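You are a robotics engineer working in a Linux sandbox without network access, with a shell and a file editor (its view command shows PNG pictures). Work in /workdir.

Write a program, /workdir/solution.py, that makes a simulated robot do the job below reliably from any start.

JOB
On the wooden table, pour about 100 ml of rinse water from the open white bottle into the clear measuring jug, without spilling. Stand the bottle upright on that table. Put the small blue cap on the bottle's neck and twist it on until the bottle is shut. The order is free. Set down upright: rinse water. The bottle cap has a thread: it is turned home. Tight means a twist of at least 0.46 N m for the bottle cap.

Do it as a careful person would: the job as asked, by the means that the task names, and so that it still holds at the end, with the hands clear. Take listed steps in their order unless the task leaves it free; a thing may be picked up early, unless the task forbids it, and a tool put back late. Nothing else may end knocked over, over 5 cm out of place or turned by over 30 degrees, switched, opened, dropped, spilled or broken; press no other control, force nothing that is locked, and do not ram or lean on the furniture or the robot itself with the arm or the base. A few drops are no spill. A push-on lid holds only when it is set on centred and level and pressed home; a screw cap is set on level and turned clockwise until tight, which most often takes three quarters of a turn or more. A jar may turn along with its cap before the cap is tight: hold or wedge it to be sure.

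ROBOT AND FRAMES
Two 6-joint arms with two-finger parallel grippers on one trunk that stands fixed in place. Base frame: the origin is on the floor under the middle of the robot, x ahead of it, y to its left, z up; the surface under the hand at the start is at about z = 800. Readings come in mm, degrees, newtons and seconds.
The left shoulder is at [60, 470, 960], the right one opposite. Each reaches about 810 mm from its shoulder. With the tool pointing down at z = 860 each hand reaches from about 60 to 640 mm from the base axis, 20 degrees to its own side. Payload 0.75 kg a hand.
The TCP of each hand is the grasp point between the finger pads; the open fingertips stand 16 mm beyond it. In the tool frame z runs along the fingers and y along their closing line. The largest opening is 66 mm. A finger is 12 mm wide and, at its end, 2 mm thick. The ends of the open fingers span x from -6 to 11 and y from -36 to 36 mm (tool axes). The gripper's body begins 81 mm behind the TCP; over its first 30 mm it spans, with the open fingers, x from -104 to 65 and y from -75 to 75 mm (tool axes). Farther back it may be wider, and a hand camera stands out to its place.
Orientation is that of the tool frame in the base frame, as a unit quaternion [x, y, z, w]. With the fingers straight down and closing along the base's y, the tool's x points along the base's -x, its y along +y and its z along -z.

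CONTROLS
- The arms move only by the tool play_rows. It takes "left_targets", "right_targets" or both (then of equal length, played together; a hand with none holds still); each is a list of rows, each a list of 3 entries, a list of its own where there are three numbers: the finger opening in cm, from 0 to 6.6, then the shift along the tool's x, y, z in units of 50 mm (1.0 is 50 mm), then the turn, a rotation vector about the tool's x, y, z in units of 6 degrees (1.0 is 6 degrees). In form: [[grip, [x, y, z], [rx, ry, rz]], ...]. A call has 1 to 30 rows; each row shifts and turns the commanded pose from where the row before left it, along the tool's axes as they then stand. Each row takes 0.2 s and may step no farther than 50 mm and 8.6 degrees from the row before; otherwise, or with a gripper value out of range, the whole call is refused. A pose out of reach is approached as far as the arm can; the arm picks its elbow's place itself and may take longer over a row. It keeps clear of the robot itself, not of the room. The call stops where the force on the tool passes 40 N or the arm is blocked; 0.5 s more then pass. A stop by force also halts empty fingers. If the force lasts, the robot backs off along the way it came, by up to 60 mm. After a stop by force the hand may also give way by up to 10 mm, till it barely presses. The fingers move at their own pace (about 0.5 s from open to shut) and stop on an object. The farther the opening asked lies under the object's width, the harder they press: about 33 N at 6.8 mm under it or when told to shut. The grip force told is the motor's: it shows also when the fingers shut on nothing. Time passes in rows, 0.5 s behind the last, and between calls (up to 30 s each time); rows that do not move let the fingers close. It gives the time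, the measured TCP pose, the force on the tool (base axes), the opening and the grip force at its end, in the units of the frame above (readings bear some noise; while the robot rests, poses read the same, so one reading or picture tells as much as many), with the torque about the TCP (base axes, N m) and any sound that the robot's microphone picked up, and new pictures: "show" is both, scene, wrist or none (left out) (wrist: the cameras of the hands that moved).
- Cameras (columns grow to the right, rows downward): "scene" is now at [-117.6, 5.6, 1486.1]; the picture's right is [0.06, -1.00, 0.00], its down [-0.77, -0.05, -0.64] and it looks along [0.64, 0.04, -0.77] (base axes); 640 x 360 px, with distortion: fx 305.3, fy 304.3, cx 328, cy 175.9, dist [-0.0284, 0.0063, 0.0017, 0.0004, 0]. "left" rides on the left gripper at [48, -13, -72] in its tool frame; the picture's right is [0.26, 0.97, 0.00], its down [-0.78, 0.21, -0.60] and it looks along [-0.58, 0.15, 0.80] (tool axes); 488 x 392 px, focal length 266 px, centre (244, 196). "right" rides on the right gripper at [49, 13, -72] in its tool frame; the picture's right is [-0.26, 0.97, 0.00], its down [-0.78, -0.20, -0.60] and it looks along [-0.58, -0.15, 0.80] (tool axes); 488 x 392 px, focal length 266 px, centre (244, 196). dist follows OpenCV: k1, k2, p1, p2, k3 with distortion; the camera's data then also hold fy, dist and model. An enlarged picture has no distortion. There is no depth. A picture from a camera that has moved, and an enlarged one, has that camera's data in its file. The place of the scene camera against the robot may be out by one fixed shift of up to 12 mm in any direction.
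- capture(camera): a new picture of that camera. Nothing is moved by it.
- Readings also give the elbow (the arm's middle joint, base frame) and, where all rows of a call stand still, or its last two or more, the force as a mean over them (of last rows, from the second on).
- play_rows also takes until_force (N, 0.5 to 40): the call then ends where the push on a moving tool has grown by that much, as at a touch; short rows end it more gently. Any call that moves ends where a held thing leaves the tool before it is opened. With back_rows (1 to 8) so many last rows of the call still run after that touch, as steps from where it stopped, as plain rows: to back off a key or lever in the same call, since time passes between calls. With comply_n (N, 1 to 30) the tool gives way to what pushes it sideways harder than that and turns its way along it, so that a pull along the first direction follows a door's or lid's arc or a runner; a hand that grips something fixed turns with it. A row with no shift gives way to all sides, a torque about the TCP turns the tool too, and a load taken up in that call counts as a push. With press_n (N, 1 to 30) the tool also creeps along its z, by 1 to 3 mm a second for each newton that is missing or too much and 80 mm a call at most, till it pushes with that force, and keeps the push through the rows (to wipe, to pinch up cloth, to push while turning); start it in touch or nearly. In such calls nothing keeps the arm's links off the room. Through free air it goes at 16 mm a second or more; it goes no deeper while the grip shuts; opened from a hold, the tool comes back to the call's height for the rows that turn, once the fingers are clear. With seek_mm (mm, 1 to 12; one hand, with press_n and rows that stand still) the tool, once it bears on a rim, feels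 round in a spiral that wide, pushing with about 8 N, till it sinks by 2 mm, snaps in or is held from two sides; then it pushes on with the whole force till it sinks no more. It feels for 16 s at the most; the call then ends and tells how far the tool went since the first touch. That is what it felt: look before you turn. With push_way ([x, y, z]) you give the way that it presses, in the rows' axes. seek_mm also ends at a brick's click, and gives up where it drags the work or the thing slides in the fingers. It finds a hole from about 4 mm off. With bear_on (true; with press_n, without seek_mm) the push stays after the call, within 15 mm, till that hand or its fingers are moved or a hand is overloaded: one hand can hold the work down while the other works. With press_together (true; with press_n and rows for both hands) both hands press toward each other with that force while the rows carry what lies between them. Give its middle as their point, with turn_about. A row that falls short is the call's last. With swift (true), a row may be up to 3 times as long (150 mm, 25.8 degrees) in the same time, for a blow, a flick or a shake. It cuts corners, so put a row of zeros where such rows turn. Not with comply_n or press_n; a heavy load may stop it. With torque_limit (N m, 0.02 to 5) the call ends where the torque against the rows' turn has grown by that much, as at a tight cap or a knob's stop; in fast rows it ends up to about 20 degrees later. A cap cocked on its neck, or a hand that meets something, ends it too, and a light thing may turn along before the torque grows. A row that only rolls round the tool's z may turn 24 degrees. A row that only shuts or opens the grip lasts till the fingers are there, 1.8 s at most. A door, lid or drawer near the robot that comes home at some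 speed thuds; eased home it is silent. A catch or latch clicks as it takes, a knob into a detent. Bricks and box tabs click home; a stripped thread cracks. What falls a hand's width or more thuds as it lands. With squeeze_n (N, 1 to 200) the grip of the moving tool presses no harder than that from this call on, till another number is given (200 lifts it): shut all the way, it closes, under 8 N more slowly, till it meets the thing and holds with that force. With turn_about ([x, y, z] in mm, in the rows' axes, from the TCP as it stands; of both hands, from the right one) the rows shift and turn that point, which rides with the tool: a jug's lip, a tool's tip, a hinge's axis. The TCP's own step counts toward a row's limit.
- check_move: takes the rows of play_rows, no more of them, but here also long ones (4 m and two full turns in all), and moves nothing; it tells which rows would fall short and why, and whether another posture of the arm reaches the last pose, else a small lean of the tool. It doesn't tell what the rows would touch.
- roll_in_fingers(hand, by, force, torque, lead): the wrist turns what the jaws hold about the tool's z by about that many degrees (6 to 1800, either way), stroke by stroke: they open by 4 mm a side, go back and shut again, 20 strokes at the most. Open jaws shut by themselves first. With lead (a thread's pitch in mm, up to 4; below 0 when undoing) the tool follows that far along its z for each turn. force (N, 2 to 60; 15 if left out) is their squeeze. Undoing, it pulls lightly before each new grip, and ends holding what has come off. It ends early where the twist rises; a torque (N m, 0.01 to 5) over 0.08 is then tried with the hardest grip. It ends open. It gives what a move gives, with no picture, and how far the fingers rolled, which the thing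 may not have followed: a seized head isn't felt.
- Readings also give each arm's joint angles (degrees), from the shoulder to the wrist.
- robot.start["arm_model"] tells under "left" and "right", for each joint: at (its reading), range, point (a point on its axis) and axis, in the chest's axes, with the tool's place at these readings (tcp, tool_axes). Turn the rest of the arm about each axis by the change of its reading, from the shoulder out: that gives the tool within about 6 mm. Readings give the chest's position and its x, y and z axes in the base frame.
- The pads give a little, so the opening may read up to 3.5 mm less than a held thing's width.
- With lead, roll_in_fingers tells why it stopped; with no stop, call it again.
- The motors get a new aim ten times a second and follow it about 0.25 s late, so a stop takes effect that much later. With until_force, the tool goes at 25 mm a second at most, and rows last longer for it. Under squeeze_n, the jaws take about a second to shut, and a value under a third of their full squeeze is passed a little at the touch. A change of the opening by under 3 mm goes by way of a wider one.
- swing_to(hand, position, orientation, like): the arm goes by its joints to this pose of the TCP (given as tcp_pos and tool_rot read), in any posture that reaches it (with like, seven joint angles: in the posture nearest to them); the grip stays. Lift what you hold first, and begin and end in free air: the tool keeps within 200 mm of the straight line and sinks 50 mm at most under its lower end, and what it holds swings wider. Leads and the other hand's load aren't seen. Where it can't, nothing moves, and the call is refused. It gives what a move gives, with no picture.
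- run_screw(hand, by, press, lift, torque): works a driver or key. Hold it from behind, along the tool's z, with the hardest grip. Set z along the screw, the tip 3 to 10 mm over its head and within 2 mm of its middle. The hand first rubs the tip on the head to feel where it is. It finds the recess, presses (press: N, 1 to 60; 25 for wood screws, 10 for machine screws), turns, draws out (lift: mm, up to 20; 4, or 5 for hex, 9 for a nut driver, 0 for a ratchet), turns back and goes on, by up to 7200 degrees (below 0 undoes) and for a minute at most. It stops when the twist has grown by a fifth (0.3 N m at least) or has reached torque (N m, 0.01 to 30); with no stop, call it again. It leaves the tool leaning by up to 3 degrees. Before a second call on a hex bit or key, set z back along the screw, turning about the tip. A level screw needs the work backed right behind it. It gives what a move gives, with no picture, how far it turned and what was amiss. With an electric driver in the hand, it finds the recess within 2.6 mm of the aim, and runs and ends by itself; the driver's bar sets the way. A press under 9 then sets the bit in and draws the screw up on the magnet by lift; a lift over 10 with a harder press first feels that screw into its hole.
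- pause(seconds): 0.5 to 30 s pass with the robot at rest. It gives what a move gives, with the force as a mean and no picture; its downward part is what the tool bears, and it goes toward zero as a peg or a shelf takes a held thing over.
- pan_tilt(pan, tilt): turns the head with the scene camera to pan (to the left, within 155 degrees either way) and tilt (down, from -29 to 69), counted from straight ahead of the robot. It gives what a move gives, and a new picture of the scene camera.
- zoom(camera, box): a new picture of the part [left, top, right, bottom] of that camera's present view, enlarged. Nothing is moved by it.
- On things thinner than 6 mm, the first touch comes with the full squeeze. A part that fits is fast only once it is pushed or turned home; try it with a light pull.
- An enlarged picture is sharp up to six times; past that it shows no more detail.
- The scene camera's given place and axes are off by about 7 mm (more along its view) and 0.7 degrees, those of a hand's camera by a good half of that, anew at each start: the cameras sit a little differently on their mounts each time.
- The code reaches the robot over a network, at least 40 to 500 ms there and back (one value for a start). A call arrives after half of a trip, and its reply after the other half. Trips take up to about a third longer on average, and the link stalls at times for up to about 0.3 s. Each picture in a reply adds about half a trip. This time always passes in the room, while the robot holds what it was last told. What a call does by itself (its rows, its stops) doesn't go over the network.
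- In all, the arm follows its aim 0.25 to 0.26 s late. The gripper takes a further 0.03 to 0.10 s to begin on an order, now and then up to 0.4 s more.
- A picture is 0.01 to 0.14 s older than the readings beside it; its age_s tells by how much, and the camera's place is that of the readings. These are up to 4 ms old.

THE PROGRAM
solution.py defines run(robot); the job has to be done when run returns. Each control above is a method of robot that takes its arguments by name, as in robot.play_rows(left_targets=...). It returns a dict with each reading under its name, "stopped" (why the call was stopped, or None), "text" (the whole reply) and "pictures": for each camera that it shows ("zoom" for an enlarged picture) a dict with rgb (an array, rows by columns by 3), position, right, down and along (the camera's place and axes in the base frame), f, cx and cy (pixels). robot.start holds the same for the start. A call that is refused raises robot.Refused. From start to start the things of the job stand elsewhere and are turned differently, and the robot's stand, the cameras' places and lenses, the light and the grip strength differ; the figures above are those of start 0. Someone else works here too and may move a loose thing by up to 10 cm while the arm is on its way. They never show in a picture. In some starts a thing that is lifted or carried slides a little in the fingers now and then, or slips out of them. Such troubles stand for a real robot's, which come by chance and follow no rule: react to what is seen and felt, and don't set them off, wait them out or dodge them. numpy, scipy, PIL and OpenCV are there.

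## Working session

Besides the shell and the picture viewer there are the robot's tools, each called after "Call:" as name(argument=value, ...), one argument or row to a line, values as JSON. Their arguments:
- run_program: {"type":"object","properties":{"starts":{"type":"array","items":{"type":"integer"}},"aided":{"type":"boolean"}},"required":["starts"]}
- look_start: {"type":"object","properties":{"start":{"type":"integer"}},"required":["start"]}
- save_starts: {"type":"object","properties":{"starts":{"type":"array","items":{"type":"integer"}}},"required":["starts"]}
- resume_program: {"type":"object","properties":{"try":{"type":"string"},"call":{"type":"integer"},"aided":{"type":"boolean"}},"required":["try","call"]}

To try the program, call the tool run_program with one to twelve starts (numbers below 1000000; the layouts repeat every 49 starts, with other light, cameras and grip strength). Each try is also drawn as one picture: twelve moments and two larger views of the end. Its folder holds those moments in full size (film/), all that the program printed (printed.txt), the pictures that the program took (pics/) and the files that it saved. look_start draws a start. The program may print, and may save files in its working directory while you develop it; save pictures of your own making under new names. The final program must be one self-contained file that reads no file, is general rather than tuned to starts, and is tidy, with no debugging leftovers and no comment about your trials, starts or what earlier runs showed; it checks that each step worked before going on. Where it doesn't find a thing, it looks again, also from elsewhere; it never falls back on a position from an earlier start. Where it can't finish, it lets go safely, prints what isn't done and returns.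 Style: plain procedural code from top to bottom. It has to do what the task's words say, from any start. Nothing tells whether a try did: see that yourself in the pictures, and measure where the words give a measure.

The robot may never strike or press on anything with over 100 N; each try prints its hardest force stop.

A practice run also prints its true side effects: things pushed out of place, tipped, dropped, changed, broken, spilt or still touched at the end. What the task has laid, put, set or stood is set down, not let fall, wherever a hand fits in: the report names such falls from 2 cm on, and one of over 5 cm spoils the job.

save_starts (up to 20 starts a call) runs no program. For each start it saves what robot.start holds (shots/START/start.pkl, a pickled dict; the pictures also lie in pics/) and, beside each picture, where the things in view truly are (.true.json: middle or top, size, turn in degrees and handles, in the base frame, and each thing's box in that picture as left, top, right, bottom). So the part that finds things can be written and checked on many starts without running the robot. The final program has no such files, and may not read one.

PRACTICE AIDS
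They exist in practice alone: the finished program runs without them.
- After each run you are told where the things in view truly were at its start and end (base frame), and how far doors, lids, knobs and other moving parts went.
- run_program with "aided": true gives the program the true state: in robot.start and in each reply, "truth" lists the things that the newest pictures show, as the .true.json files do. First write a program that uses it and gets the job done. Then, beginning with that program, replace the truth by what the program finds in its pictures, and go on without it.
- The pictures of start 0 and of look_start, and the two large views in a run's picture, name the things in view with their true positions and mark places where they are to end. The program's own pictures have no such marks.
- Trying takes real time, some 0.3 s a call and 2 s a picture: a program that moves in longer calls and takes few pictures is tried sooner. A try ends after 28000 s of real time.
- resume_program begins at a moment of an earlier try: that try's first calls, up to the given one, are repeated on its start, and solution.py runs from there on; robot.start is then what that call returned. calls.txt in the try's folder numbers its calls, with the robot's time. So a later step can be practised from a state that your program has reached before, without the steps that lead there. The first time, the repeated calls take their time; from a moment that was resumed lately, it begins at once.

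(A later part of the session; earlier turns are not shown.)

```bash
cd /workdir/dev; cat p2_*.py p3_*.py
```

```text
# ---------------------------------------------------------------- cameras and outlines

def picture_axes(picture):
    return turn(turn_of(np.array([picture["right"], picture["down"], picture["along"]]).T))


def make_view(picture, position, axes):
    """A picture together with its camera's true place and axes."""
    rgb = np.ascontiguousarray(picture["rgb"][:, :, :3])
    soft = cv2.GaussianBlur(rgb.astype(np.float32), (0, 0), 0.8)
    return SimpleNamespace(rgb=rgb, position=position, axes=axes, size=np.array(rgb.shape[1::-1]),
                           focal=np.array([picture["f"], picture.get("fy", picture["f"])], float),
                           centre=np.array([picture["cx"], picture["cy"]], float),
                           dist=picture.get("dist"), soft=soft,
                           blue=(soft[..., 2] - soft[..., 0]) / (soft[..., 2] + soft[..., 0] + 20))


def placed(view, position, axes):
    return SimpleNamespace(**{**vars(view), "position": position, "axes": axes})


def project(view, points):
    """Pixel places of points; those behind the camera land far outside the picture."""
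    local = (np.asarray(points, float) - view.position) @ view.axes
    xy = np.where(local[..., 2:] > 1, local[..., :2] / np.maximum(local[..., 2:], 1), 9.0)
    if view.dist is not None:
        k1, k2, p1, p2, _ = view.dist
        x, y = xy[..., 0], xy[..., 1]
        r2 = np.minimum(x * x + y * y, 3.0)
        xy = xy * (1 + k1 * r2 + k2 * r2 * r2)[..., None] + np.stack(
            [2 * p1 * x * y + p2 * (r2 + 2 * x * x), p1 * (r2 + 2 * y * y) + 2 * p2 * x * y], -1)
    return xy * view.focal + view.centre


def along_rays(position, rays, height):
    return position + rays * (height - position[2]) / rays[..., 2:]


def on_plane(view, pixels, height):
    """Where the rays through pixels of an undistorted view meet a level plane."""
    xy = (np.asarray(pixels, float) - view.centre) / view.focal
    return along_rays(view.position, np.concatenate([xy, np.ones_like(xy[..., :1])], -1) @ view.axes.T, height)


def in_picture(view, pixels, border=1.0):
    return np.all((pixels > border) & (pixels < view.size - border), -1)


def sample(image, pixels):
    """Interpolated image values at a table of pixel places."""
    return cv2.remap(image, (pixels - 0.5).astype(np.float32), None, cv2.INTER_LINEAR,
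                     borderMode=cv2.BORDER_REPLICATE)


def camera_pose(job, name):
    if name == "scene":
        position, axes = job.scene_pose
        return position + job.scene_error[3:], axes @ turn(job.scene_error[:3])
    tcp, axes = tool_pose(job, name)
    return tcp + axes @ job.arms[name].eye, axes @ job.arms[name].eye_axes


def lens_of(job, name):
    """A camera's whole view as it now stands, without taking a picture."""
    return placed(job.lenses[name], *camera_pose(job, name))


def look(job, name):
    """A whole picture of a camera."""
    return make_view(job.robot.capture(camera=name)["pictures"][name], *camera_pose(job, name))


def look_box(job, name, box):
    """An enlarged picture of a box of pixels."""
    reply = job.robot.zoom(camera=name, box=[int(round(edge)) for edge in box])
    return make_view(reply["pictures"]["zoom"], *camera_pose(job, name))


def look_at(job, name, point, radius):
    """An enlarged picture of a ball round a point, or of as much of it as the camera has in view."""
    lens = lens_of(job, name)
    pixels = project(lens, point + radius * np.vstack([np.eye(3), -np.eye(3)]) @ lens.axes.T)
    share = np.clip((np.ptp(pixels, axis=0) / lens.size).max(), 1 / 6, 0.95)
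    corner = np.clip(pixels.mean(0) - share * lens.size / 2, 0, (1 - share) * lens.size)
    return look_box(job, name, np.r_[corner, corner + share * lens.size])


def circles(profile, count=48):
    """Points of a round body, given as (radius, height) pairs, in its own frame."""
    angles = np.linspace(0, 2 * np.pi, count, endpoint=False)
    return np.vstack([np.c_[r * np.cos(angles), r * np.sin(angles), np.full(count, z)] for r, z in profile])


def leaning(lean):
    """Axes of a body that leans by a rotation vector about x and y."""
    return turn([lean[0], lean[1], 0])


def silhouette(view, points):
    """Indices of the points that make up the outline of a convex body."""
    return cv2.convexHull(project(view, points).astype(np.float32), returnPoints=False)[:, 0]


def outline(view, shape, origin, axes, count=90):
    """Evenly spread points on the outline of a convex shape, and their outward normals in the picture."""
    corners = shape[silhouette(view, origin + shape @ axes.T)]
    corners = np.vstack([corners, corners[:1]])
    pixels = project(view, origin + corners @ axes.T)
    steps = np.diff(pixels, axis=0)
    lengths = np.r_[0, np.cumsum(np.linalg.norm(steps, axis=1) + 1e-6)]
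    places = (np.arange(count) + 0.5) / count * lengths[-1]
    points = np.stack([np.interp(places, lengths, corners[:, k]) for k in range(3)], 1)
    normals = unit(steps[np.searchsorted(lengths, places) - 1][:, ::-1] * [1, -1] + 1e-9)
    outward = np.sum(normals * (project(view, origin + points @ axes.T) - pixels.mean(0)), 1)
    return points, normals * np.sign(outward)[:, None]


def covered(view, pixels, points, margin=2.0):
    """Which pixels lie within the outline of a convex body."""
    hull = cv2.convexHull(project(view, points).astype(np.float32))
    return np.array([cv2.pointPolygonTest(hull, (float(u), float(v)), True) > -margin for u, v in pixels], bool)


def find_edges(view, image, pixels, normals, reach, contrast):
    """Along each normal, the offset at which the image falls most steeply, and whether it does so clearly."""
    offsets = np.arange(-np.ceil(reach) - 3, np.ceil(reach) + 4)
    places = pixels[:, None] + normals[:, None] * offsets[None, :, None]
    values = sample(image, places)
    fall = values[:, :-2] - values[:, 2:]
    best = 2 + np.argmax(fall[:, 2:-2] * (1 - 0.3 * (offsets[3:-3] / (reach + 1)) ** 2), 1)
    rows = np.arange(len(pixels))
    before, peak, after = (fall[rows, best + k] for k in (-1, 0, 1))
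    shift = np.clip((after - before) / (2 * np.maximum(2 * peak - before - after, 1e-6)), -1, 1)
    clear = (values[rows, best - 1] - values[rows, best + 3] > contrast) & (peak >= np.maximum(before, after))
    return offsets[best + 1] + shift, clear & in_picture(view, places[rows, best + 1], 3)


def fit_outline(view, edges_of, start, spread, reaches, axes_of=leaning):
    """Fit a pose (x, y, z and the numbers from which axes_of makes the axes) to edges in a picture.

    edges_of(view, origin, axes) lists (points, normals, image, contrast); `spread` tells how far each
    number may be from `start`; the search narrows through `reaches`, in mm.
    Returns the pose, and the share of the edge points in view that agree with it.
    """
    def misses(x):
        return np.sum((project(view, x[:3] + points @ axes_of(x[3:]).T) - found) * normals, 1) / noise

    def residuals(x):
        miss = misses(x)
        return np.r_[np.sign(miss) * np.sqrt(np.log1p(miss ** 2)), (x - start) / spread]

    pose = np.array(start, float)
    for reach in reaches:
        origin, axes = pose[:3], axes_of(pose[3:])
        scale = view.focal[0] / max((origin - view.position) @ view.axes[:, 2], 30.0)
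        matches, sought, noise = np.zeros((0, 7)), 0, max(0.15 * reach * scale, 0.6)
        for points, normals, image, contrast in edges_of(view, origin, axes):
            if len(points):
                pixels = project(view, origin + points @ axes.T)
                offsets, clear = find_edges(view, image, pixels, normals, max(reach * scale, 2), contrast)
                matches = np.vstack([matches, np.c_[points, normals, pixels + normals * offsets[:, None]][clear]])
                sought += in_picture(view, pixels, 3).sum()
        if len(matches) < 12:
            return pose, 0.0
        points, normals, found = np.hsplit(matches, [3, 5])
        pose = least_squares(residuals, pose, x_scale=np.minimum(spread, 1), max_nfev=25).x
    return pose, np.sum(np.abs(misses(pose)) < 2.0) / max(sought, 30)


def best_fit(view, edges_of, starts, spread, reaches):
    return max((fit_outline(view, edges_of, start, spread, reaches) for start in starts), key=lambda fit: fit[1])


# ---------------------------------------------------------------- the things in pictures

BOTTLE_HEIGHT = 188.0
# Shapes of the bottle have their origin in the middle of its mouth, that of the cap in its open side.
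NECK = circles([(16, 0), (16, -14.4)])
RING = circles([(17.87 + np.cos(a), -16.7 + np.sin(a)) for a in np.radians([-90, -45, 0, 45, 90])], 72)
BAND = circles([(36, -76), (36, -91)], 72)
CAP = circles([(18.6, 0), (19, 0.4), (19, 14.5), (18.8, 15.25), (18.25, 15.8), (17.5, 16)], 72)
CAP_TOP = circles([(18.8, 15.1)], 72)
JUG_FOOT = circles([(40, 1)], 72)
JUG_FLOOR, ML_PER_MM = 4.5, 7.35
GOOD_FIT = 0.6
MAP_CELL = 2.0
MAP = np.stack(np.meshgrid(np.arange(150, 1270, MAP_CELL), np.arange(-480, 740, MAP_CELL), [TABLE],
                           indexing="ij"), -1)[:, :, 0]


def facing(view, points, origin, axes):
    """How squarely the wall of a round body faces the camera at points of it, from -1 to 1."""
    return np.sum(unit(points * [1, 1, 0]) * unit((view.position - origin) @ axes - points), 1)


def cap_edges(view, origin, axes):
    return [(*outline(view, CAP, origin, axes), view.blue, 0.12)]


def held_cap_edges(view, origin, axes):
    """The outline, and the near edge of the top, which tells how the cap leans.

    That edge is sought in the plain excess of blue over red, which the white glint beside it does not change.
    """
    points, normals = outline(view, CAP_TOP, origin, axes, 60)
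    near = points[:, :2] @ unit(((view.position - origin) @ axes)[:2]) > 10
    excess = np.log(np.maximum(view.soft[..., 2] - view.soft[..., 0], 0) + 10)
    return cap_edges(view, origin, axes) + [(points[near], normals[near], excess, 0.12)]


def ring_edges(view, origin, axes, hidden_by=()):
    """Edges of the blue ring on the neck, without those behind the neck or behind other convex bodies."""
    points, normals = outline(view, RING, origin, axes)
    pixels = project(view, origin + points @ axes.T)
    seen = ~np.any([covered(view, pixels, body) for body in (origin + NECK @ axes.T, *hidden_by)], 0)
    return [(points[seen], normals[seen], view.blue, 0.12)]


def held_ring_edges(view, origin, axes):
    """The arc of the ring that shows between the fingers. Only true blue counts, or the white rim would pass for it."""
    points, normals = outline(view, RING, origin, axes)
    near = facing(view, points, origin, axes) > 0.4
    return [(points[near], normals[near], np.maximum(view.blue, 0), 0.08)]


def bottle_edges(view, origin, axes):
    """The ring, and the upper and lower edges of the label's blue band."""
    edges = ring_edges(view, origin, axes)
    for circle, outward in ((BAND[:72], -1), (BAND[72:], 1)):
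        points, normals = outline(view, circle, origin, axes)
        near = facing(view, points, origin, axes) > 0.15
        edges.append((points[near], normals[near] * outward, view.blue, 0.12))
    return edges


def water_edges(image, view, origin, axes):
    """The near edge of the water's foot and the far edge of its surface; the axes stretch a unit depth."""
    points, normals = outline(view, circles([(47.9, 0), (47.9 + 0.077 * axes[2, 2], 1)], 72), origin, axes, 120)
    near_or_far = np.abs(unit(points[:, :2]) @ unit((view.position - origin)[:2])) > 0.35
    return [(points[near_or_far], normals[near_or_far], image, 0.04)]


def fit_water(view, place):
    """Match the outline of the bluish water in the jug. Returns the share that shows, the jug's place and the ml."""
    size = int(7 * view.focal[0] / np.linalg.norm(view.position - place)) | 1
    blue = cv2.morphologyEx(view.blue, cv2.MORPH_CLOSE, np.ones((size, size)))
    # Glare on the surface and the faint foot of the jug itself have edges too, which would mislead the coarse search.
    plain = np.clip(blue - float(np.percentile(blue, 20)), 0.06, 0.125)
    pose = [*place[:2], TABLE + JUG_FLOOR, 10]
    for image, reaches in ((plain, (10, 5)), (blue, (4, 2.5))):
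        pose, share = fit_outline(view, partial(water_edges, image), pose, [30, 30, 0.05, 20], reaches,
                                  lambda depth: np.diag([1, 1, *depth]))
    return share, np.r_[pose[:2], TABLE], (pose[3] - 0.9) * ML_PER_MM


def fit_jug_foot(view, place):
    """Match the thin dark ring in the jug's foot. Returns the share of it that shows, and the jug's place."""
    shade = np.log(view.soft[..., 1] + 5)
    dark = np.clip(cv2.GaussianBlur(shade, (0, 0), 2) - shade, 0, 0.03)
    for steps in (np.arange(-14, 14.1, 0.5), np.arange(-0.5, 0.51, 0.1)):
        places = place + np.stack(np.meshgrid(steps, steps, [0]), -1).reshape(-1, 3)
        pixels = project(view, places[:, None] + JUG_FOOT)
        values = sample(dark, pixels) * in_picture(view, pixels)
        place = places[values.sum(1).argmax()]
    inside, on, outside = sample(dark, project(view, place + JUG_FOOT * np.array([0.93, 1, 1.07])[:, None, None]))
    return np.mean(on - np.maximum(inside, outside) > 0.006), place


def fit_thing(view, thing, place, wet):
    """How well a thing that stands near a place agrees with a view, from 0 to 1, and where it stands."""
    if thing == "jug":
        share, found, _ = fit_water(view, place) if wet else (0, place, 0)
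        return (share, found) if share >= GOOD_FIT else fit_jug_foot(view, place)
    edges_of, height = {"bottle": (bottle_edges, BOTTLE_HEIGHT), "cap": (cap_edges, 0)}[thing]
    pose, share = fit_outline(view, edges_of, [*place[:2], TABLE + height, 0, 0], [30, 30, 0.05, 0.05, 0.05],
                              (10, 5, 4))
    return share, np.r_[pose[:2], TABLE]


def overhead(view, image):
    """An image of a view laid out on the table, and where it has that in sight."""
    pixels = project(view, MAP)
    return sample(image, pixels), in_picture(view, pixels, 2)


def jug_guesses(view):
    """Middles of the discs on the table that are a little bluer than the wood round them."""
    blue, seen = overhead(view, view.blue)
    score = np.zeros(blue.shape)
    for way in circles([(1 / MAP_CELL, 0)], 24)[:, :2]:
        (inner, _), (outer, in_sight) = ([np.roll(layer, -np.round(way * radius).astype(int), (0, 1))
                                          for layer in (blue, seen)] for radius in (43, 55))
        score += np.clip(inner - outer, -0.03, 0.03) * in_sight * seen / 24
    peaks = (score > 0.012) & (score == cv2.dilate(score, np.ones((25, 25))))
    return MAP[peaks][np.argsort(-score[peaks])]


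def blue_guesses(view, thing):
    """Places at which the strongly blue blobs of a view would put the cap or the bottle."""
    _, _, stats, middles = cv2.connectedComponentsWithStats((view.blue > 0.2).astype(np.uint8))
    height, back, size = {"cap": (10, 0, 34), "bottle": (104, 26, 27)}[thing]
    places = on_plane(view, middles[1:] + 0.5, TABLE + height)
    away = places - view.position
    sizes = np.sqrt(stats[1:, cv2.CC_STAT_AREA]) * (away @ view.axes[:, 2]) / view.focal[0]
    places = places + unit(away * [1, 1, 0]) * back - Z * height
    return [places[k] for k in np.argsort(np.abs(sizes - size)) if 0.4 < sizes[k] / size < 1.7]
```

```bash
cd /workdir/dev; cat p4_*.py p6_*.py
```

```text
# ---------------------------------------------------------------- room to move

# Balls (x, y, z, radius) that wrap the gripper, in the tool frame; a finger's y counts from its pad.
FINGER_BALLS = np.array([[2, 1, 9, 8], [2, 5, -12, 11], [0, 11, -38, 17], [0, 17, -64, 24]], float)
HAND_BALLS = np.array([[0, -49, -102, 31], [0, 0, -102, 31], [0, 49, -102, 31], [42, 0, -88, 28],
                       [-45, 0, -105, 30], [-76, 0, -110, 35], [0, 0, -150, 42], [0, 0, -200, 45]], float)
CARRIED_BOTTLE = circles([(36, -188), (36, -150), (36, -110), (36, -64), (16, -24), (16, 0)], 10)
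# Upright cylinders (radius, height) that wrap each thing, the jug whichever way its handle points.
WRAPS = {"jug": [(99, 134), (82, 145)], "bottle": [(37, 140), (20, 196)], "cap": [(20, 25)]}
# What a hand has to stay clear of on its way: all that stands on the table, the trunk and the mast of the head.
ROOF = [(800, 0, 620, TABLE + BOTTLE_HEIGHT + 12), (60, 0, 300, 980), (-170, 0, 180, 1600)]
PARKED = np.array([0.0, -12, 80, 0, 100, 0])
WIDE_OPEN = 66.0


def other(hand):
    return HANDS[hand == "left"]


def distance(a, b):
    return np.linalg.norm(a[:2] - b[:2])


def arm_balls(hand, q, width=WIDE_OPEN):
    tcp, axes, elbow, wrist = chain(hand, q)
    finger = FINGER_BALLS + [0, width / 2, 0, 0]
    tool = np.vstack([finger, finger * [1, -1, 1, 1], HAND_BALLS])
    links = [np.r_[wrist + (elbow - wrist) * t, 42] for t in (0.2, 0.4, 0.6, 0.8, 1)]
    upper_arm = turn(Z * SIDE[hand] * q[0]) @ turn(Y * q[1])[:, 2] * UPPER_ARM[2]
    links += [np.r_[SHOULDER[hand] + upper_arm * t, 40] for t in (0.25, 0.5, 0.75, 1)]
    return np.vstack([np.c_[tcp + tool[:, :3] @ axes.T, tool[:, 3]], links])


def other_balls(job, hand):
    return arm_balls(other(hand), joints(job, other(hand)))


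def carried_balls(hand, q, mouth):
    """Points on a bottle that is held from the side, its mouth at a given place in the tool frame."""
    tcp, axes = forward(hand, q)
    return np.c_[tcp + (mouth + CARRIED_BOTTLE @ from_side(0)) @ axes.T, np.ones(len(CARRIED_BOTTLE))]


def posts_but(places, left_out):
    """Upright cylinders (x, y, radius, top) round all things but one."""
    return [(*place[:2], radius, TABLE + height)
            for thing, place in places.items() if thing != left_out for radius, height in WRAPS[thing]]


def gap_to_posts(balls, posts):
    gap = np.inf
    for x, y, radius, top in posts:
        beside, above = np.hypot(balls[:, 0] - x, balls[:, 1] - y) - radius, balls[:, 2] - top
        outside = np.hypot(np.maximum(beside, 0), np.maximum(above, 0)) + np.minimum(np.maximum(beside, above), 0)
        gap = min(gap, (outside - balls[:, 3]).min())
    return gap


def gap_between(balls, others):
    return (np.linalg.norm(balls[:, None, :3] - others[None, :, :3], axis=2) - balls[:, 3:] - others[:, 3]).min()


def gap_to_sides(balls):
    """There may be walls close beside the robot, so the arms stay within its width."""
    return (600 - np.abs(balls[:, 1]) - balls[:, 3]).min()


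def coarse_path(hand, poses):
    return line_path(hand, posture(hand, *poses[0]), poses[1:], 70, 18)


def ease(job, hand, poses, posts, mouth=None, beside=None):
    """How easy a move through poses is: 0 at a tight gap, a joint limit, full stretch or a straight wrist, 1 at best.

    `mouth` is that of a held bottle; `beside` wraps the other arm, which counts as parked if it is left out.
    """
    path = coarse_path(hand, poses)
    if path is None or path[0] is None:
        return -1.0
    path = np.array(path)
    read = path - job.arms[hand].offsets
    scores = [1.0, (min((read - JOINT_RANGE[:, 0]).min(), (JOINT_RANGE[:, 1] - read).min()) - 5) / 20,
              (path[:, 4].min() - 14) / 25, (path[:, 2].min() - 30) / 25]
    if min(scores) > 0:
        balls = np.vstack([arm_balls(hand, q, WIDE_OPEN if mouth is None else 32) for q in path])
        beside = arm_balls(other(hand), PARKED) if beside is None else beside
        scores += [(gap_to_posts(balls, posts) - 8) / 12, (gap_between(balls, beside) - 15) / 30,
                   gap_to_sides(balls) / 20]
        if mouth is not None:
            scores.append((gap_to_posts(np.vstack([carried_balls(hand, q, mouth) for q in path]), posts) - 4) / 12)
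    return min(scores)


def on_table(job, place, margin):
    return cv2.pointPolygonTest(job.table[:, :2].astype(np.float32), (float(place[0]), float(place[1])), True) > margin


def glide(job, hand, poses, mm=25.0, degrees=6.0, **options):
    """Move in straight lines through tool poses, by so many mm and degrees a row. Returns whether it was stopped."""
    path = line_path(hand, joints(job, hand), poses, mm, degrees)
    if path is None:
        raise GiveUp(f"the {hand} arm could not reach where it had to go")
    return follow(job, hand, path, **options) is not None


def high_path(job, hand, goal):
    """Joint angles that lead to a posture, above everything that stands on the table."""
    start, lifted = joints(job, hand), np.array([0, -18.0, 0, 0, 0, 0])
    routes = [[], [(start + goal) / 2 + lifted], [start + lifted, goal + lifted], [PARKED],
              [start + lifted, PARKED, goal + lifted]]
    paths = []
    for route in routes:
        path = [start]
        for q in route + [goal]:
            path += joint_path(hand, path[-1], q)[1:]
        balls = np.vstack([arm_balls(hand, q) for q in path[2:-2] + [goal]])
        room = min(gap_to_posts(balls, ROOF), gap_between(balls, other_balls(job, hand)) - 20, gap_to_sides(balls) + 10)
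        paths.append((min(room, 10) - len(route), path))
        if room > 10:
            break
    log('  travel', hand, goal.round(), [round(p[0]) for p in paths])
    return max(paths, key=lambda pair: pair[0])[1]


def travel(job, hand, goal):
    """Swing by the joints to a posture. One stop may be the joints' friction; a second one ends the job."""
    if all(follow(job, hand, high_path(job, hand, goal)) for _ in range(2)):
        raise GiveUp(f"the {hand} arm was blocked")


def park(job, hands=HANDS):
    for hand in hands:
        if np.abs(joints(job, hand) - PARKED).max() > 10:
            travel(job, hand, PARKED)


# ---------------------------------------------------------------- finding the things

# The height and the radius of the ball that a close look at each thing takes in.
CLOSE_LOOKS = {"bottle": (135, 75), "jug": (5, 65), "cap": (8, 40)}
MOVED = 17.0


def confirm(job, camera, thing, place):
    """Take a close look for a thing at a place, and note where exactly it stands if it is there.

    Less of it has to show if that is just where it last stood.
    """
    height, radius = CLOSE_LOOKS[thing]
    lens = lens_of(job, camera)
    if not in_picture(lens, project(lens, place + Z * height), 15):
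        return False
    view = look_at(job, camera, place + Z * height, radius)
    share, found = fit_thing(view, thing, place, bool(job.shots))
    keep('confirm', thing, camera, view, place, found, share)
    log('  confirm', thing, camera, round(share, 2), found.round(1))
    if share >= GOOD_FIT:
        job.places[thing] = found
    return share >= GOOD_FIT or share > 0.4 and thing in job.places and distance(found, job.places[thing]) < 2.5


def search(job, camera, thing, view):
    guesses = jug_guesses(view) if thing == "jug" else blue_guesses(view, thing)
    guesses = [place for place in guesses if on_table(job, place, 5)][:6]
    fits = sorted((fit_thing(view, thing, place, bool(job.shots)) for place in guesses), key=lambda fit: -fit[0])
    return any(confirm(job, camera, thing, place) for share, place in fits if share > 0.4)


def lookouts(job, hand, target):
    """High postures, clear of the other arm, in which a hand's camera sees a point over its fingers."""
    postures = []
    for reach, slope in ((450, 50), (550, 38), (600, 52), (700, 29), (750, 42)):
        for yaw in heading(target - SHOULDER[hand]) + np.array([0, 40, -40, 20, -20, 60, -60]):
            axes = from_side(yaw, slope - 14)
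            tcp = target - from_side(yaw, slope)[:, 2] * reach - axes @ job.arms[hand].eye
            if ease(job, hand, [(tcp, axes)], ROOF, beside=other_balls(job, hand)) > 0.3:
                postures.append(posture(hand, tcp, axes))
    return postures


def locate(job, thing):
    """Without moving, look for a thing where it last stood and then all over the table. Returns whether it shows."""
    last = job.places.get(thing)
    return (last is not None and any(confirm(job, camera, thing, last) for camera in ("scene", *HANDS))
            or any(search(job, "scene", thing, view) for view in table_tiles(job)))


def look_around(job, target, sees):
    """Turn the hands' cameras to a point from one side after another until sees(camera) holds, which is returned."""
    for hand in HANDS:
        for q in lookouts(job, hand, target)[:5]:
            travel(job, hand, q)
            if sees(hand):
                park(job, [hand])
                return True
        park(job, [hand])
    return False


def find(job, *things):
    """Get the empty hands out of the way, and find where things stand."""
    park(job)
    for thing in things:
        if not (locate(job, thing) or look_around(job, job.places.get(thing, near_table(job)),
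                                                  lambda hand: search(job, hand, thing, look(job, hand)))):
            raise GiveUp(f"the {thing} was not found standing on the table")


def has_moved(job, thing):
    """Whether a thing shows at another place than where it last stood."""
    before = job.places[thing]
    return locate(job, thing) and distance(job.places[thing], before) > MOVED


def sight(job, hand, thing, guess, depth_spread):
    """The bottle's mouth or the cap's open side, as a hand's camera shows it near a guess; None if it is not there."""
    edges_of, middle = {"bottle": (ring_edges, -12), "cap": (cap_edges, 8)}[thing]
    view = look_at(job, hand, guess + Z * middle, 42)
    pose, share = fit_outline(view, edges_of, [*guess, 0, 0], [20, 20, depth_spread, 0.1, 0.1], (9, 4, 1.5, 0.7))
    log('  sight', thing, hand, round(share, 2), pose[:3].round(1), (pose[:3] - guess).round(1))
    keep('sight', thing, hand, view, guess, pose, share)
    return pose[:3] if share > 0.5 and np.linalg.norm(pose[:3] - guess) < 15 else None


def clear_view(lens, jug, balls):
    """How well a camera sees the water in the jug past balls: 0 where they begin to hide it, 1 at best."""
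    ray, rays = jug - lens.position, balls[:, :3] - lens.position
    reach, reaches = np.linalg.norm(ray), np.linalg.norm(rays, axis=1)
    apart = np.arccos(np.clip(unit(rays) @ unit(ray), -1, 1)) - np.arcsin(np.minimum(balls[:, 3] / reaches, 1))
    pixels_per_mm = 6 * lens.focal[0] / reach * distance(jug, lens.position) / reach
    return min((apart.min() * reach - 45) / 40, pixels_per_mm / 1.3, 2 * in_picture(lens, project(lens, jug), 45) - 1)


def watchers(job, free):
    """The cameras that could watch the jug, each with the posture of the free arm and the parts of it in the way."""
    parked, arm = arm_balls(free, PARKED), job.arms[free]
    options = [SimpleNamespace(camera="scene", q=PARKED, balls=parked, in_way=parked, lens=lens_of(job, "scene"))]
    for q in lookouts(job, free, job.places["jug"]):
        balls, (tcp, axes) = arm_balls(free, q), forward(free, q)
        options.append(SimpleNamespace(camera=free, q=q, balls=balls, in_way=balls[:2 * len(FINGER_BALLS)],
                                       lens=placed(job.lenses[free], tcp + axes @ arm.eye, axes @ arm.eye_axes)))
    return options
```

```bash
cd /workdir/dev; cat p7_*.py; cat x_log.py build.sh ex.sh e29.py v.py brief.sh
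```

```text
# ---------------------------------------------------------------- planning grips, carries and the pour

# Heights of the TCP over the table, for a hand that comes from the side and for one that points down.
NECK_GRIP, SHOULDER_GRIP, OVER_MOUTH, HIGH = 171.0, 145.0, 216.0, 325.0
CAP_GRIP, OVER_NECK = 19.5, 250.0
CARRY_LIFT = 22.0
# The axes of a bottle that is held from the side, and where its mouth is in a fresh grip, in the tool frame.
HELD_AXES = from_side(0).T
HELD_MOUTH = X * (BOTTLE_HEIGHT - NECK_GRIP)
# The mouth's distance from the jug's axis, its height and the bottle's tilt, on the way to the pour.
POUR_WAY = UPRIGHT, HALFWAY, WAITING, STEEPEST = ((160, BOTTLE_HEIGHT + CARRY_LIFT, 0), (115, 246, 45), (22, 242, 72),
                                                  (20, 238, 88))
CAN_LIFT = 0.45
# A place that both hands reach with ease.
MIDWAY = np.array([420.0, 40, TABLE])


def side_approach(place, yaw, height=NECK_GRIP):
    """Tool poses that come down on a standing bottle: high over it, just over it and round it."""
    axes = from_side(yaw)
    return [(place + Z * HIGH - toward(yaw) * 40, axes), (place + Z * OVER_MOUTH, axes), (place + Z * height, axes)]


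def top_approach(hand, place, yaw, lean):
    """Tool poses that come down on the cap, the tool leaning away from the arm's shoulder."""
    outward = toward(heading(place - SHOULDER[hand]))
    axes = turn(np.cross(outward, Z) * lean) @ from_above(yaw)
    return [(place + Z * OVER_NECK - outward * 80, axes), (place + Z * 65, axes),
            (place + Z * (CAP_GRIP + lean / 15), axes)]


def carry_pose(place, yaw, lift, mouth=HELD_MOUTH):
    """The tool pose that holds the bottle upright, so far above a place."""
    axes = from_side(yaw)
    return place + Z * (BOTTLE_HEIGHT + lift) - axes @ mouth, axes


def pour_poses(jug, plan, steps, mouth=HELD_MOUTH):
    """Tool poses that tilt the bottle toward the jug. The fingers stay level, or it would pivot between them."""
    way, poses = toward(plan.yaw + 90 * plan.sense), []
    for back, height, tilt in steps:
        axes = turn(np.cross(Z, way) * tilt) @ from_side(plan.yaw)
        poses.append((jug + Z * height - way * back - axes @ mouth, axes))
    return poses


def strength(hand, tcp, axes):
    """How easily the shoulder bears the bottle in a pose, from 0 to 1."""
    wrist, middle = tcp - axes[:, 2] * WRIST_TO_TCP, tcp - axes[:, 0] * 103
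    return min((1240 - distance(wrist, SHOULDER[hand]) - distance(middle, SHOULDER[hand])) / 130, 1.0)


def by_ease(options):
    return sorted((option for option in options if option.ease > 0), key=lambda option: -option.ease)


def easiest(options):
    return next(iter(by_ease(options)), SimpleNamespace(ease=0.0))


def yaws_for(hand, place):
    return heading(place - SHOULDER[hand]) + np.arange(-90, 91, 10)


def side_grips(job, hand, place, height=NECK_GRIP):
    """The side grips that a hand can take of the bottle at a place, the easiest first."""
    posts = posts_but(job.places, "bottle")
    return by_ease(SimpleNamespace(ease=ease(job, hand, side_approach(place, yaw, height), posts), place=place, yaw=yaw)
                   for yaw in yaws_for(hand, place))


def is_free(job, thing, place):
    """Whether a thing can be set down at a place."""
    return on_table(job, place, 65) and all(distance(place, taken) > WRAPS[thing][0][0] + WRAPS[name][0][0] + 20
                                            for name, taken in job.places.items() if name != thing)


def free_places(job, thing, near):
    nearest = max(job.table[:, 0].min() + 75, 260)
    grid = (np.array([x, y, TABLE]) for x in np.arange(nearest, 640, 40) for y in range(-200, 400, 40))
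    return sorted((place for place in grid if is_free(job, thing, place)), key=lambda place: distance(place, near))


def best_watcher(job, hand, poses, options):
    """(clearness, camera, posture of the free arm) for watching the jug while a hand waits between two shots."""
    swept = np.vstack([arm_balls(hand, q, 32) for q in coarse_path(hand, poses)])
    waiting = posture(hand, *poses[2])
    hiding = np.vstack([arm_balls(hand, waiting, 32), carried_balls(hand, waiting, HELD_MOUTH)])
    return max(((min(clear_view(option.lens, job.places["jug"], np.vstack([hiding, option.in_way])),
                     (gap_between(option.balls, swept) - 30) / 20), option.camera, option.q)
                for option in options if option.camera == "scene" or gap_between(option.balls, swept) > 30),
               key=lambda choice: choice[0])


def pours(job, hand):
    """The ways in which a hand can pour, each with the place at which the bottle is still upright."""
    jug, posts, plans = job.places["jug"], posts_but(job.places, "bottle"), []
    cameras = watchers(job, other(hand))
    for yaw in yaws_for(hand, jug):
        for sense in (1, -1):
            plan = SimpleNamespace(place=jug - toward(yaw + 90 * sense) * UPRIGHT[0], yaw=yaw, sense=sense)
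            poses = pour_poses(jug, plan, POUR_WAY)
            score = min(ease(job, hand, side_approach(plan.place, yaw), posts),
                        ease(job, hand, poses, posts, HELD_MOUTH))
            if score > 0 and is_free(job, "bottle", plan.place):
                clearness, plan.watcher, plan.watching = best_watcher(job, hand, poses, cameras)
                weakest = min(strength(hand, *pose) for pose in poses)
                plan.ease = min(score / 0.3, 0.7 + 0.3 * score, weakest / 0.7) * np.clip(0.6 + clearness / 2, 0.3, 1)
                log('    way', hand, round(yaw), sense, round(score, 2), 'clear', round(clearness, 2), plan.watcher, 'weakest', round(weakest, 2))
                plans.append(plan)
    return by_ease(plans)


def best_carry(job, hand, grips, ends):
    """The easiest carry from one of some grips to one of some ends, even if the bottle should trail on the table."""
    best, posts = easiest([]), posts_but(job.places, "bottle")
    carries = []
    for grip in grips:
        lifted = strength(hand, *carry_pose(grip.place, grip.yaw, 0)) > CAN_LIFT
        start = min(grip.ease, 1 if lifted else 0.5) ** 0.5
        carries += [SimpleNamespace(ease=start * end.ease * (1 - abs(grip.yaw - end.yaw) / 600),
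                                    hand=hand, grip=grip, end=end) for end in ends]
    for plan in by_ease(carries)[:150]:
        if plan.ease <= best.ease:
            break
        poses = [carry_pose(stop.place, stop.yaw, 0) for stop in (plan.grip, plan.end)]
        plan.ease *= min(ease(job, hand, poses, posts, HELD_MOUTH) / 0.5, 1)
        best = easiest([best, plan])
    return best


def plan_move(job, grips, merit):
    """The easiest carry, from the hands' given grips, to a free place that has merit for what comes next."""
    best = easiest([])
    for place in free_places(job, "bottle", job.places["bottle"]):
        ends = {hand: side_grips(job, hand, place) for hand in grips if grips[hand]}
        for hand in ends:
            for end in ends[hand]:
                end.ease = min(end.ease, strength(hand, *carry_pose(place, end.yaw, 0)) / CAN_LIFT - 0.5)
        if easiest(end for hand in ends for end in ends[hand]).ease > best.ease:
            value = merit(place)
            for hand in ends:
                for end in ends[hand]:
                    end.ease = min(end.ease, value)
                best = easiest([best, best_carry(job, hand, grips[hand], by_ease(ends[hand]))])
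        if best.ease > 0.65:
            break
    return best


def cap_grips(job, hand, places, lean=0, beside=None):
    """The grips that a hand can take of the cap from above, the easiest first."""
    cap, posts = places["cap"], posts_but(places, "cap")
    yaws = heading(cap - SHOULDER[hand]) + (np.arange(150, -151, -50) if lean == 0 else np.zeros(1))
    return by_ease(SimpleNamespace(ease=ease(job, hand, top_approach(hand, cap, yaw, lean), posts, beside=beside),
                                   hand=hand, yaw=yaw, lean=lean) for yaw in yaws)


def plan_capping(job, place):
    """The easiest pair of grips, one of the bottle at a place and one of the cap, for shutting the bottle."""
    plans = []
    for capper in HANDS:
        holder, reach = other(capper), min((505 - distance(place, SHOULDER[capper])) / 30, 1)
        for hold in side_grips(job, holder, place, SHOULDER_GRIP)[:2] if reach > 0 else []:
            holding = arm_balls(holder, posture(holder, *side_approach(place, hold.yaw, SHOULDER_GRIP)[-1]))
            grips = cap_grips(job, capper, {**job.places, "bottle": place}, beside=holding)
            # A wrist that is turned back before the grip makes the cap's way through the air short.
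            grip = max(grips, key=lambda grip: (min(grip.ease, 0.4), grip.yaw), default=easiest([]))
            plans.append(SimpleNamespace(ease=min(reach, 1.5 * hold.ease, 4 * grip.ease), hold=hold, grip=grip))
    return easiest(plans)


import pickle, time, traceback
np.set_printoptions(suppress=True, linewidth=220, legacy='1.25')
KEPT=[]; CALLS=[0]
LOGF=[None]
def log(*a): print(*a, flush=True, file=LOGF[0])
def slim(o):
    if isinstance(o,SimpleNamespace) and hasattr(o,'rgb'): return dict(view=1,jpg=cv2.imencode('.png',o.rgb)[1],position=o.position,axes=o.axes,f=o.focal[0],fy=o.focal[1],cx=o.centre[0],cy=o.centre[1],dist=o.dist)
    return o
def keep(*a): KEPT.append(tuple(slim(o) for o in a))
def checkpoint(job,name):
    log('CHECKPOINT',name,'call',CALLS[0],'clock',job.now['clock'],'cpu',round(time.process_time()),'wall',round(time.time()-T0))
    pickle.dump({k:v for k,v in vars(job).items() if k not in('robot','now')},open(name+'.pkl','wb'))
class Counting:
    def __init__(s,r): s.r=r; s.start=r.start; s.Refused=r.Refused; s.press=None
    def __getattr__(s,n):
        def f(**k):
            CALLS[0]+=1
            r=getattr(s.r,n)(**k)
            if r.get('sound'): log('SOUND',r['sound'],r.get('clock'))
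            p=[l for l in r.get('text','').split('\n') if l.startswith('hardest press')]
            if p and p!=s.press: s.press=p; log('PRESS',p,r.get('clock'),CALLS[0],r.get('left_joint angles'),r.get('right_joint angles'))
            return r
        return f
def restore(robot,path):
    job=SimpleNamespace(**pickle.load(open(path,'rb'))); job.robot=robot; job.now=robot.start
    return job
T0=time.time()
main=run
def run(robot):
    if 'experiment' not in globals(): LOGF[0]=open('log.txt','w')
    try: (globals().get('experiment') or main)(Counting(robot))
    except Exception: print(traceback.format_exc())
    print('cpu',round(time.process_time()),'wall',round(time.time()-T0),'calls',CALLS[0])
    pickle.dump(KEPT,open('log.pkl','wb'))
#!/bin/bash
# debug build: build.sh ; final build: build.sh final
cd /workdir/dev
if [ "$1" = final ]; then python3 strip.py > ../solution.py; else cat p[1-9]_*.py x_log.py > ../solution.py; fi
python3 -m py_compile ../solution.py && (python3 -m pyflakes ../solution.py 2>/dev/null; wc -l ../solution.py)
#!/bin/bash
cd /workdir/dev; f=$1; shift; cat p[1-9]_*.py x_log.py $f > ../solution.py; echo "$@" >> ../solution.py; python3 -m py_compile ../solution.py


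def experiment(robot):
    LOGF[0]=open('log.txt','w')
    k=int(abs(robot.start['left_tcp_pos'][0])*10+abs(robot.start['right_tcp_pos'][1])*10)
    job=new_job(robot); park(job); calibrate(job)
    real_seat=seat_cap; real_anew=grip_anew
    def seat(job,hand):
        for angle in (0,3,10,30,80):
            if not real_seat(job,hand): return False
            if angle: roll(job,hand,angle)
            log('TEST lift after turning',angle)
            ok=lift_off(job,hand); log('TEST lifted',ok)
            if not ok:
                if k%2: real_anew(job,hand)
                return True
            if angle: roll(job,hand,-angle)
            if cap_in_fingers(job,hand)[0] is None: return False
        return real_seat(job,hand)
    globals().update(seat_cap=seat)
    persist(job,shut_bottle); print('shut')
import pickle,json,sys,time,glob,os
import numpy as np
for _f in sorted(glob.glob('/workdir/dev/p[0-9]_*.py'))+['/workdir/dev/x_log.py']: exec(compile(open(_f).read(),_f,'exec'))
def V(p):
    if 'jpg' in p: p['rgb']=cv2.imdecode(p['jpg'],-1)
    return make_view(p,np.array(p['position']),p['axes'] if 'axes' in p else picture_axes(p))
def kept(run):
    if not run.startswith('/'): run=sorted(glob.glob('/workdir/runs/%s*'%run))[0]
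    return [tuple(V(o) if isinstance(o,dict) and o.get('view') else o for o in k) for k in pickle.load(open(run+'/log.pkl','rb'))]
def dots(im,view,P,col=(0,255,0),s=1,rad=1):
    for u in project(view,P).reshape(-1,2):
        if np.abs(u).max()<5000: cv2.circle(im,(int((u[0]*s-.5)*16),int((u[1]*s-.5)*16)),int(rad*16),col,-1,cv2.LINE_AA,4)
def big(view,s=2): return cv2.resize(view.rgb,None,fx=s,fy=s,interpolation=cv2.INTER_CUBIC)
def save(ims,name='/workdir/dev/m.png',cols=3):
    w=max(i.shape[1] for i in ims);h=max(i.shape[0] for i in ims);rows=(len(ims)+cols-1)//cols
    W=np.zeros((h*rows,w*min(cols,len(ims)),3),np.uint8)
    for k,i in enumerate(ims): W[k//cols*h:k//cols*h+i.shape[0],k%cols*w:k%cols*w+i.shape[1]]=i if i.ndim==3 else i[...,None]
    cv2.imwrite(name,W[:,:,::-1])
#!/bin/bash
for f in "$@"; do echo; echo == $f; grep -v -e '^  twist' -e '^SHOT' -e "^    way" -e "^    at" -e travel -e settled -e confirm -e sight -e 'down ' -e '  neck' -e 'cap in hand' -e 'PRESS' -h /workdir/runs/$f/log.txt /workdir/runs/$f/printed.txt -s | sed -e 's/namespace//g; s/array//g; s/\([0-9]\.[0-9][0-9]\)[0-9]*/\1/g; s/  */ /g; s/watching=([^)]*)//' | cut -c1-230 | awk '/in hand/{ if ($0 ~ /slide/) {match($0,/slide [-0-9.]+/); s=substr($0,RSTART+6,RLENGTH-6); match($0,/opening [-0-9.]+/); o=substr($0,RSTART+8,RLENGTH-8); printf " [%s|%s]", s,o; next}} /carried/{printf " c%s%s", $2, ($3=="True"?"":"d"); next} /halfway/{printf " HALF"; next} /level/{printf " L=%s", $(NF-2); next} /swung/{printf " SW"; next} {printf "\n%s", $0}' ; done
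```

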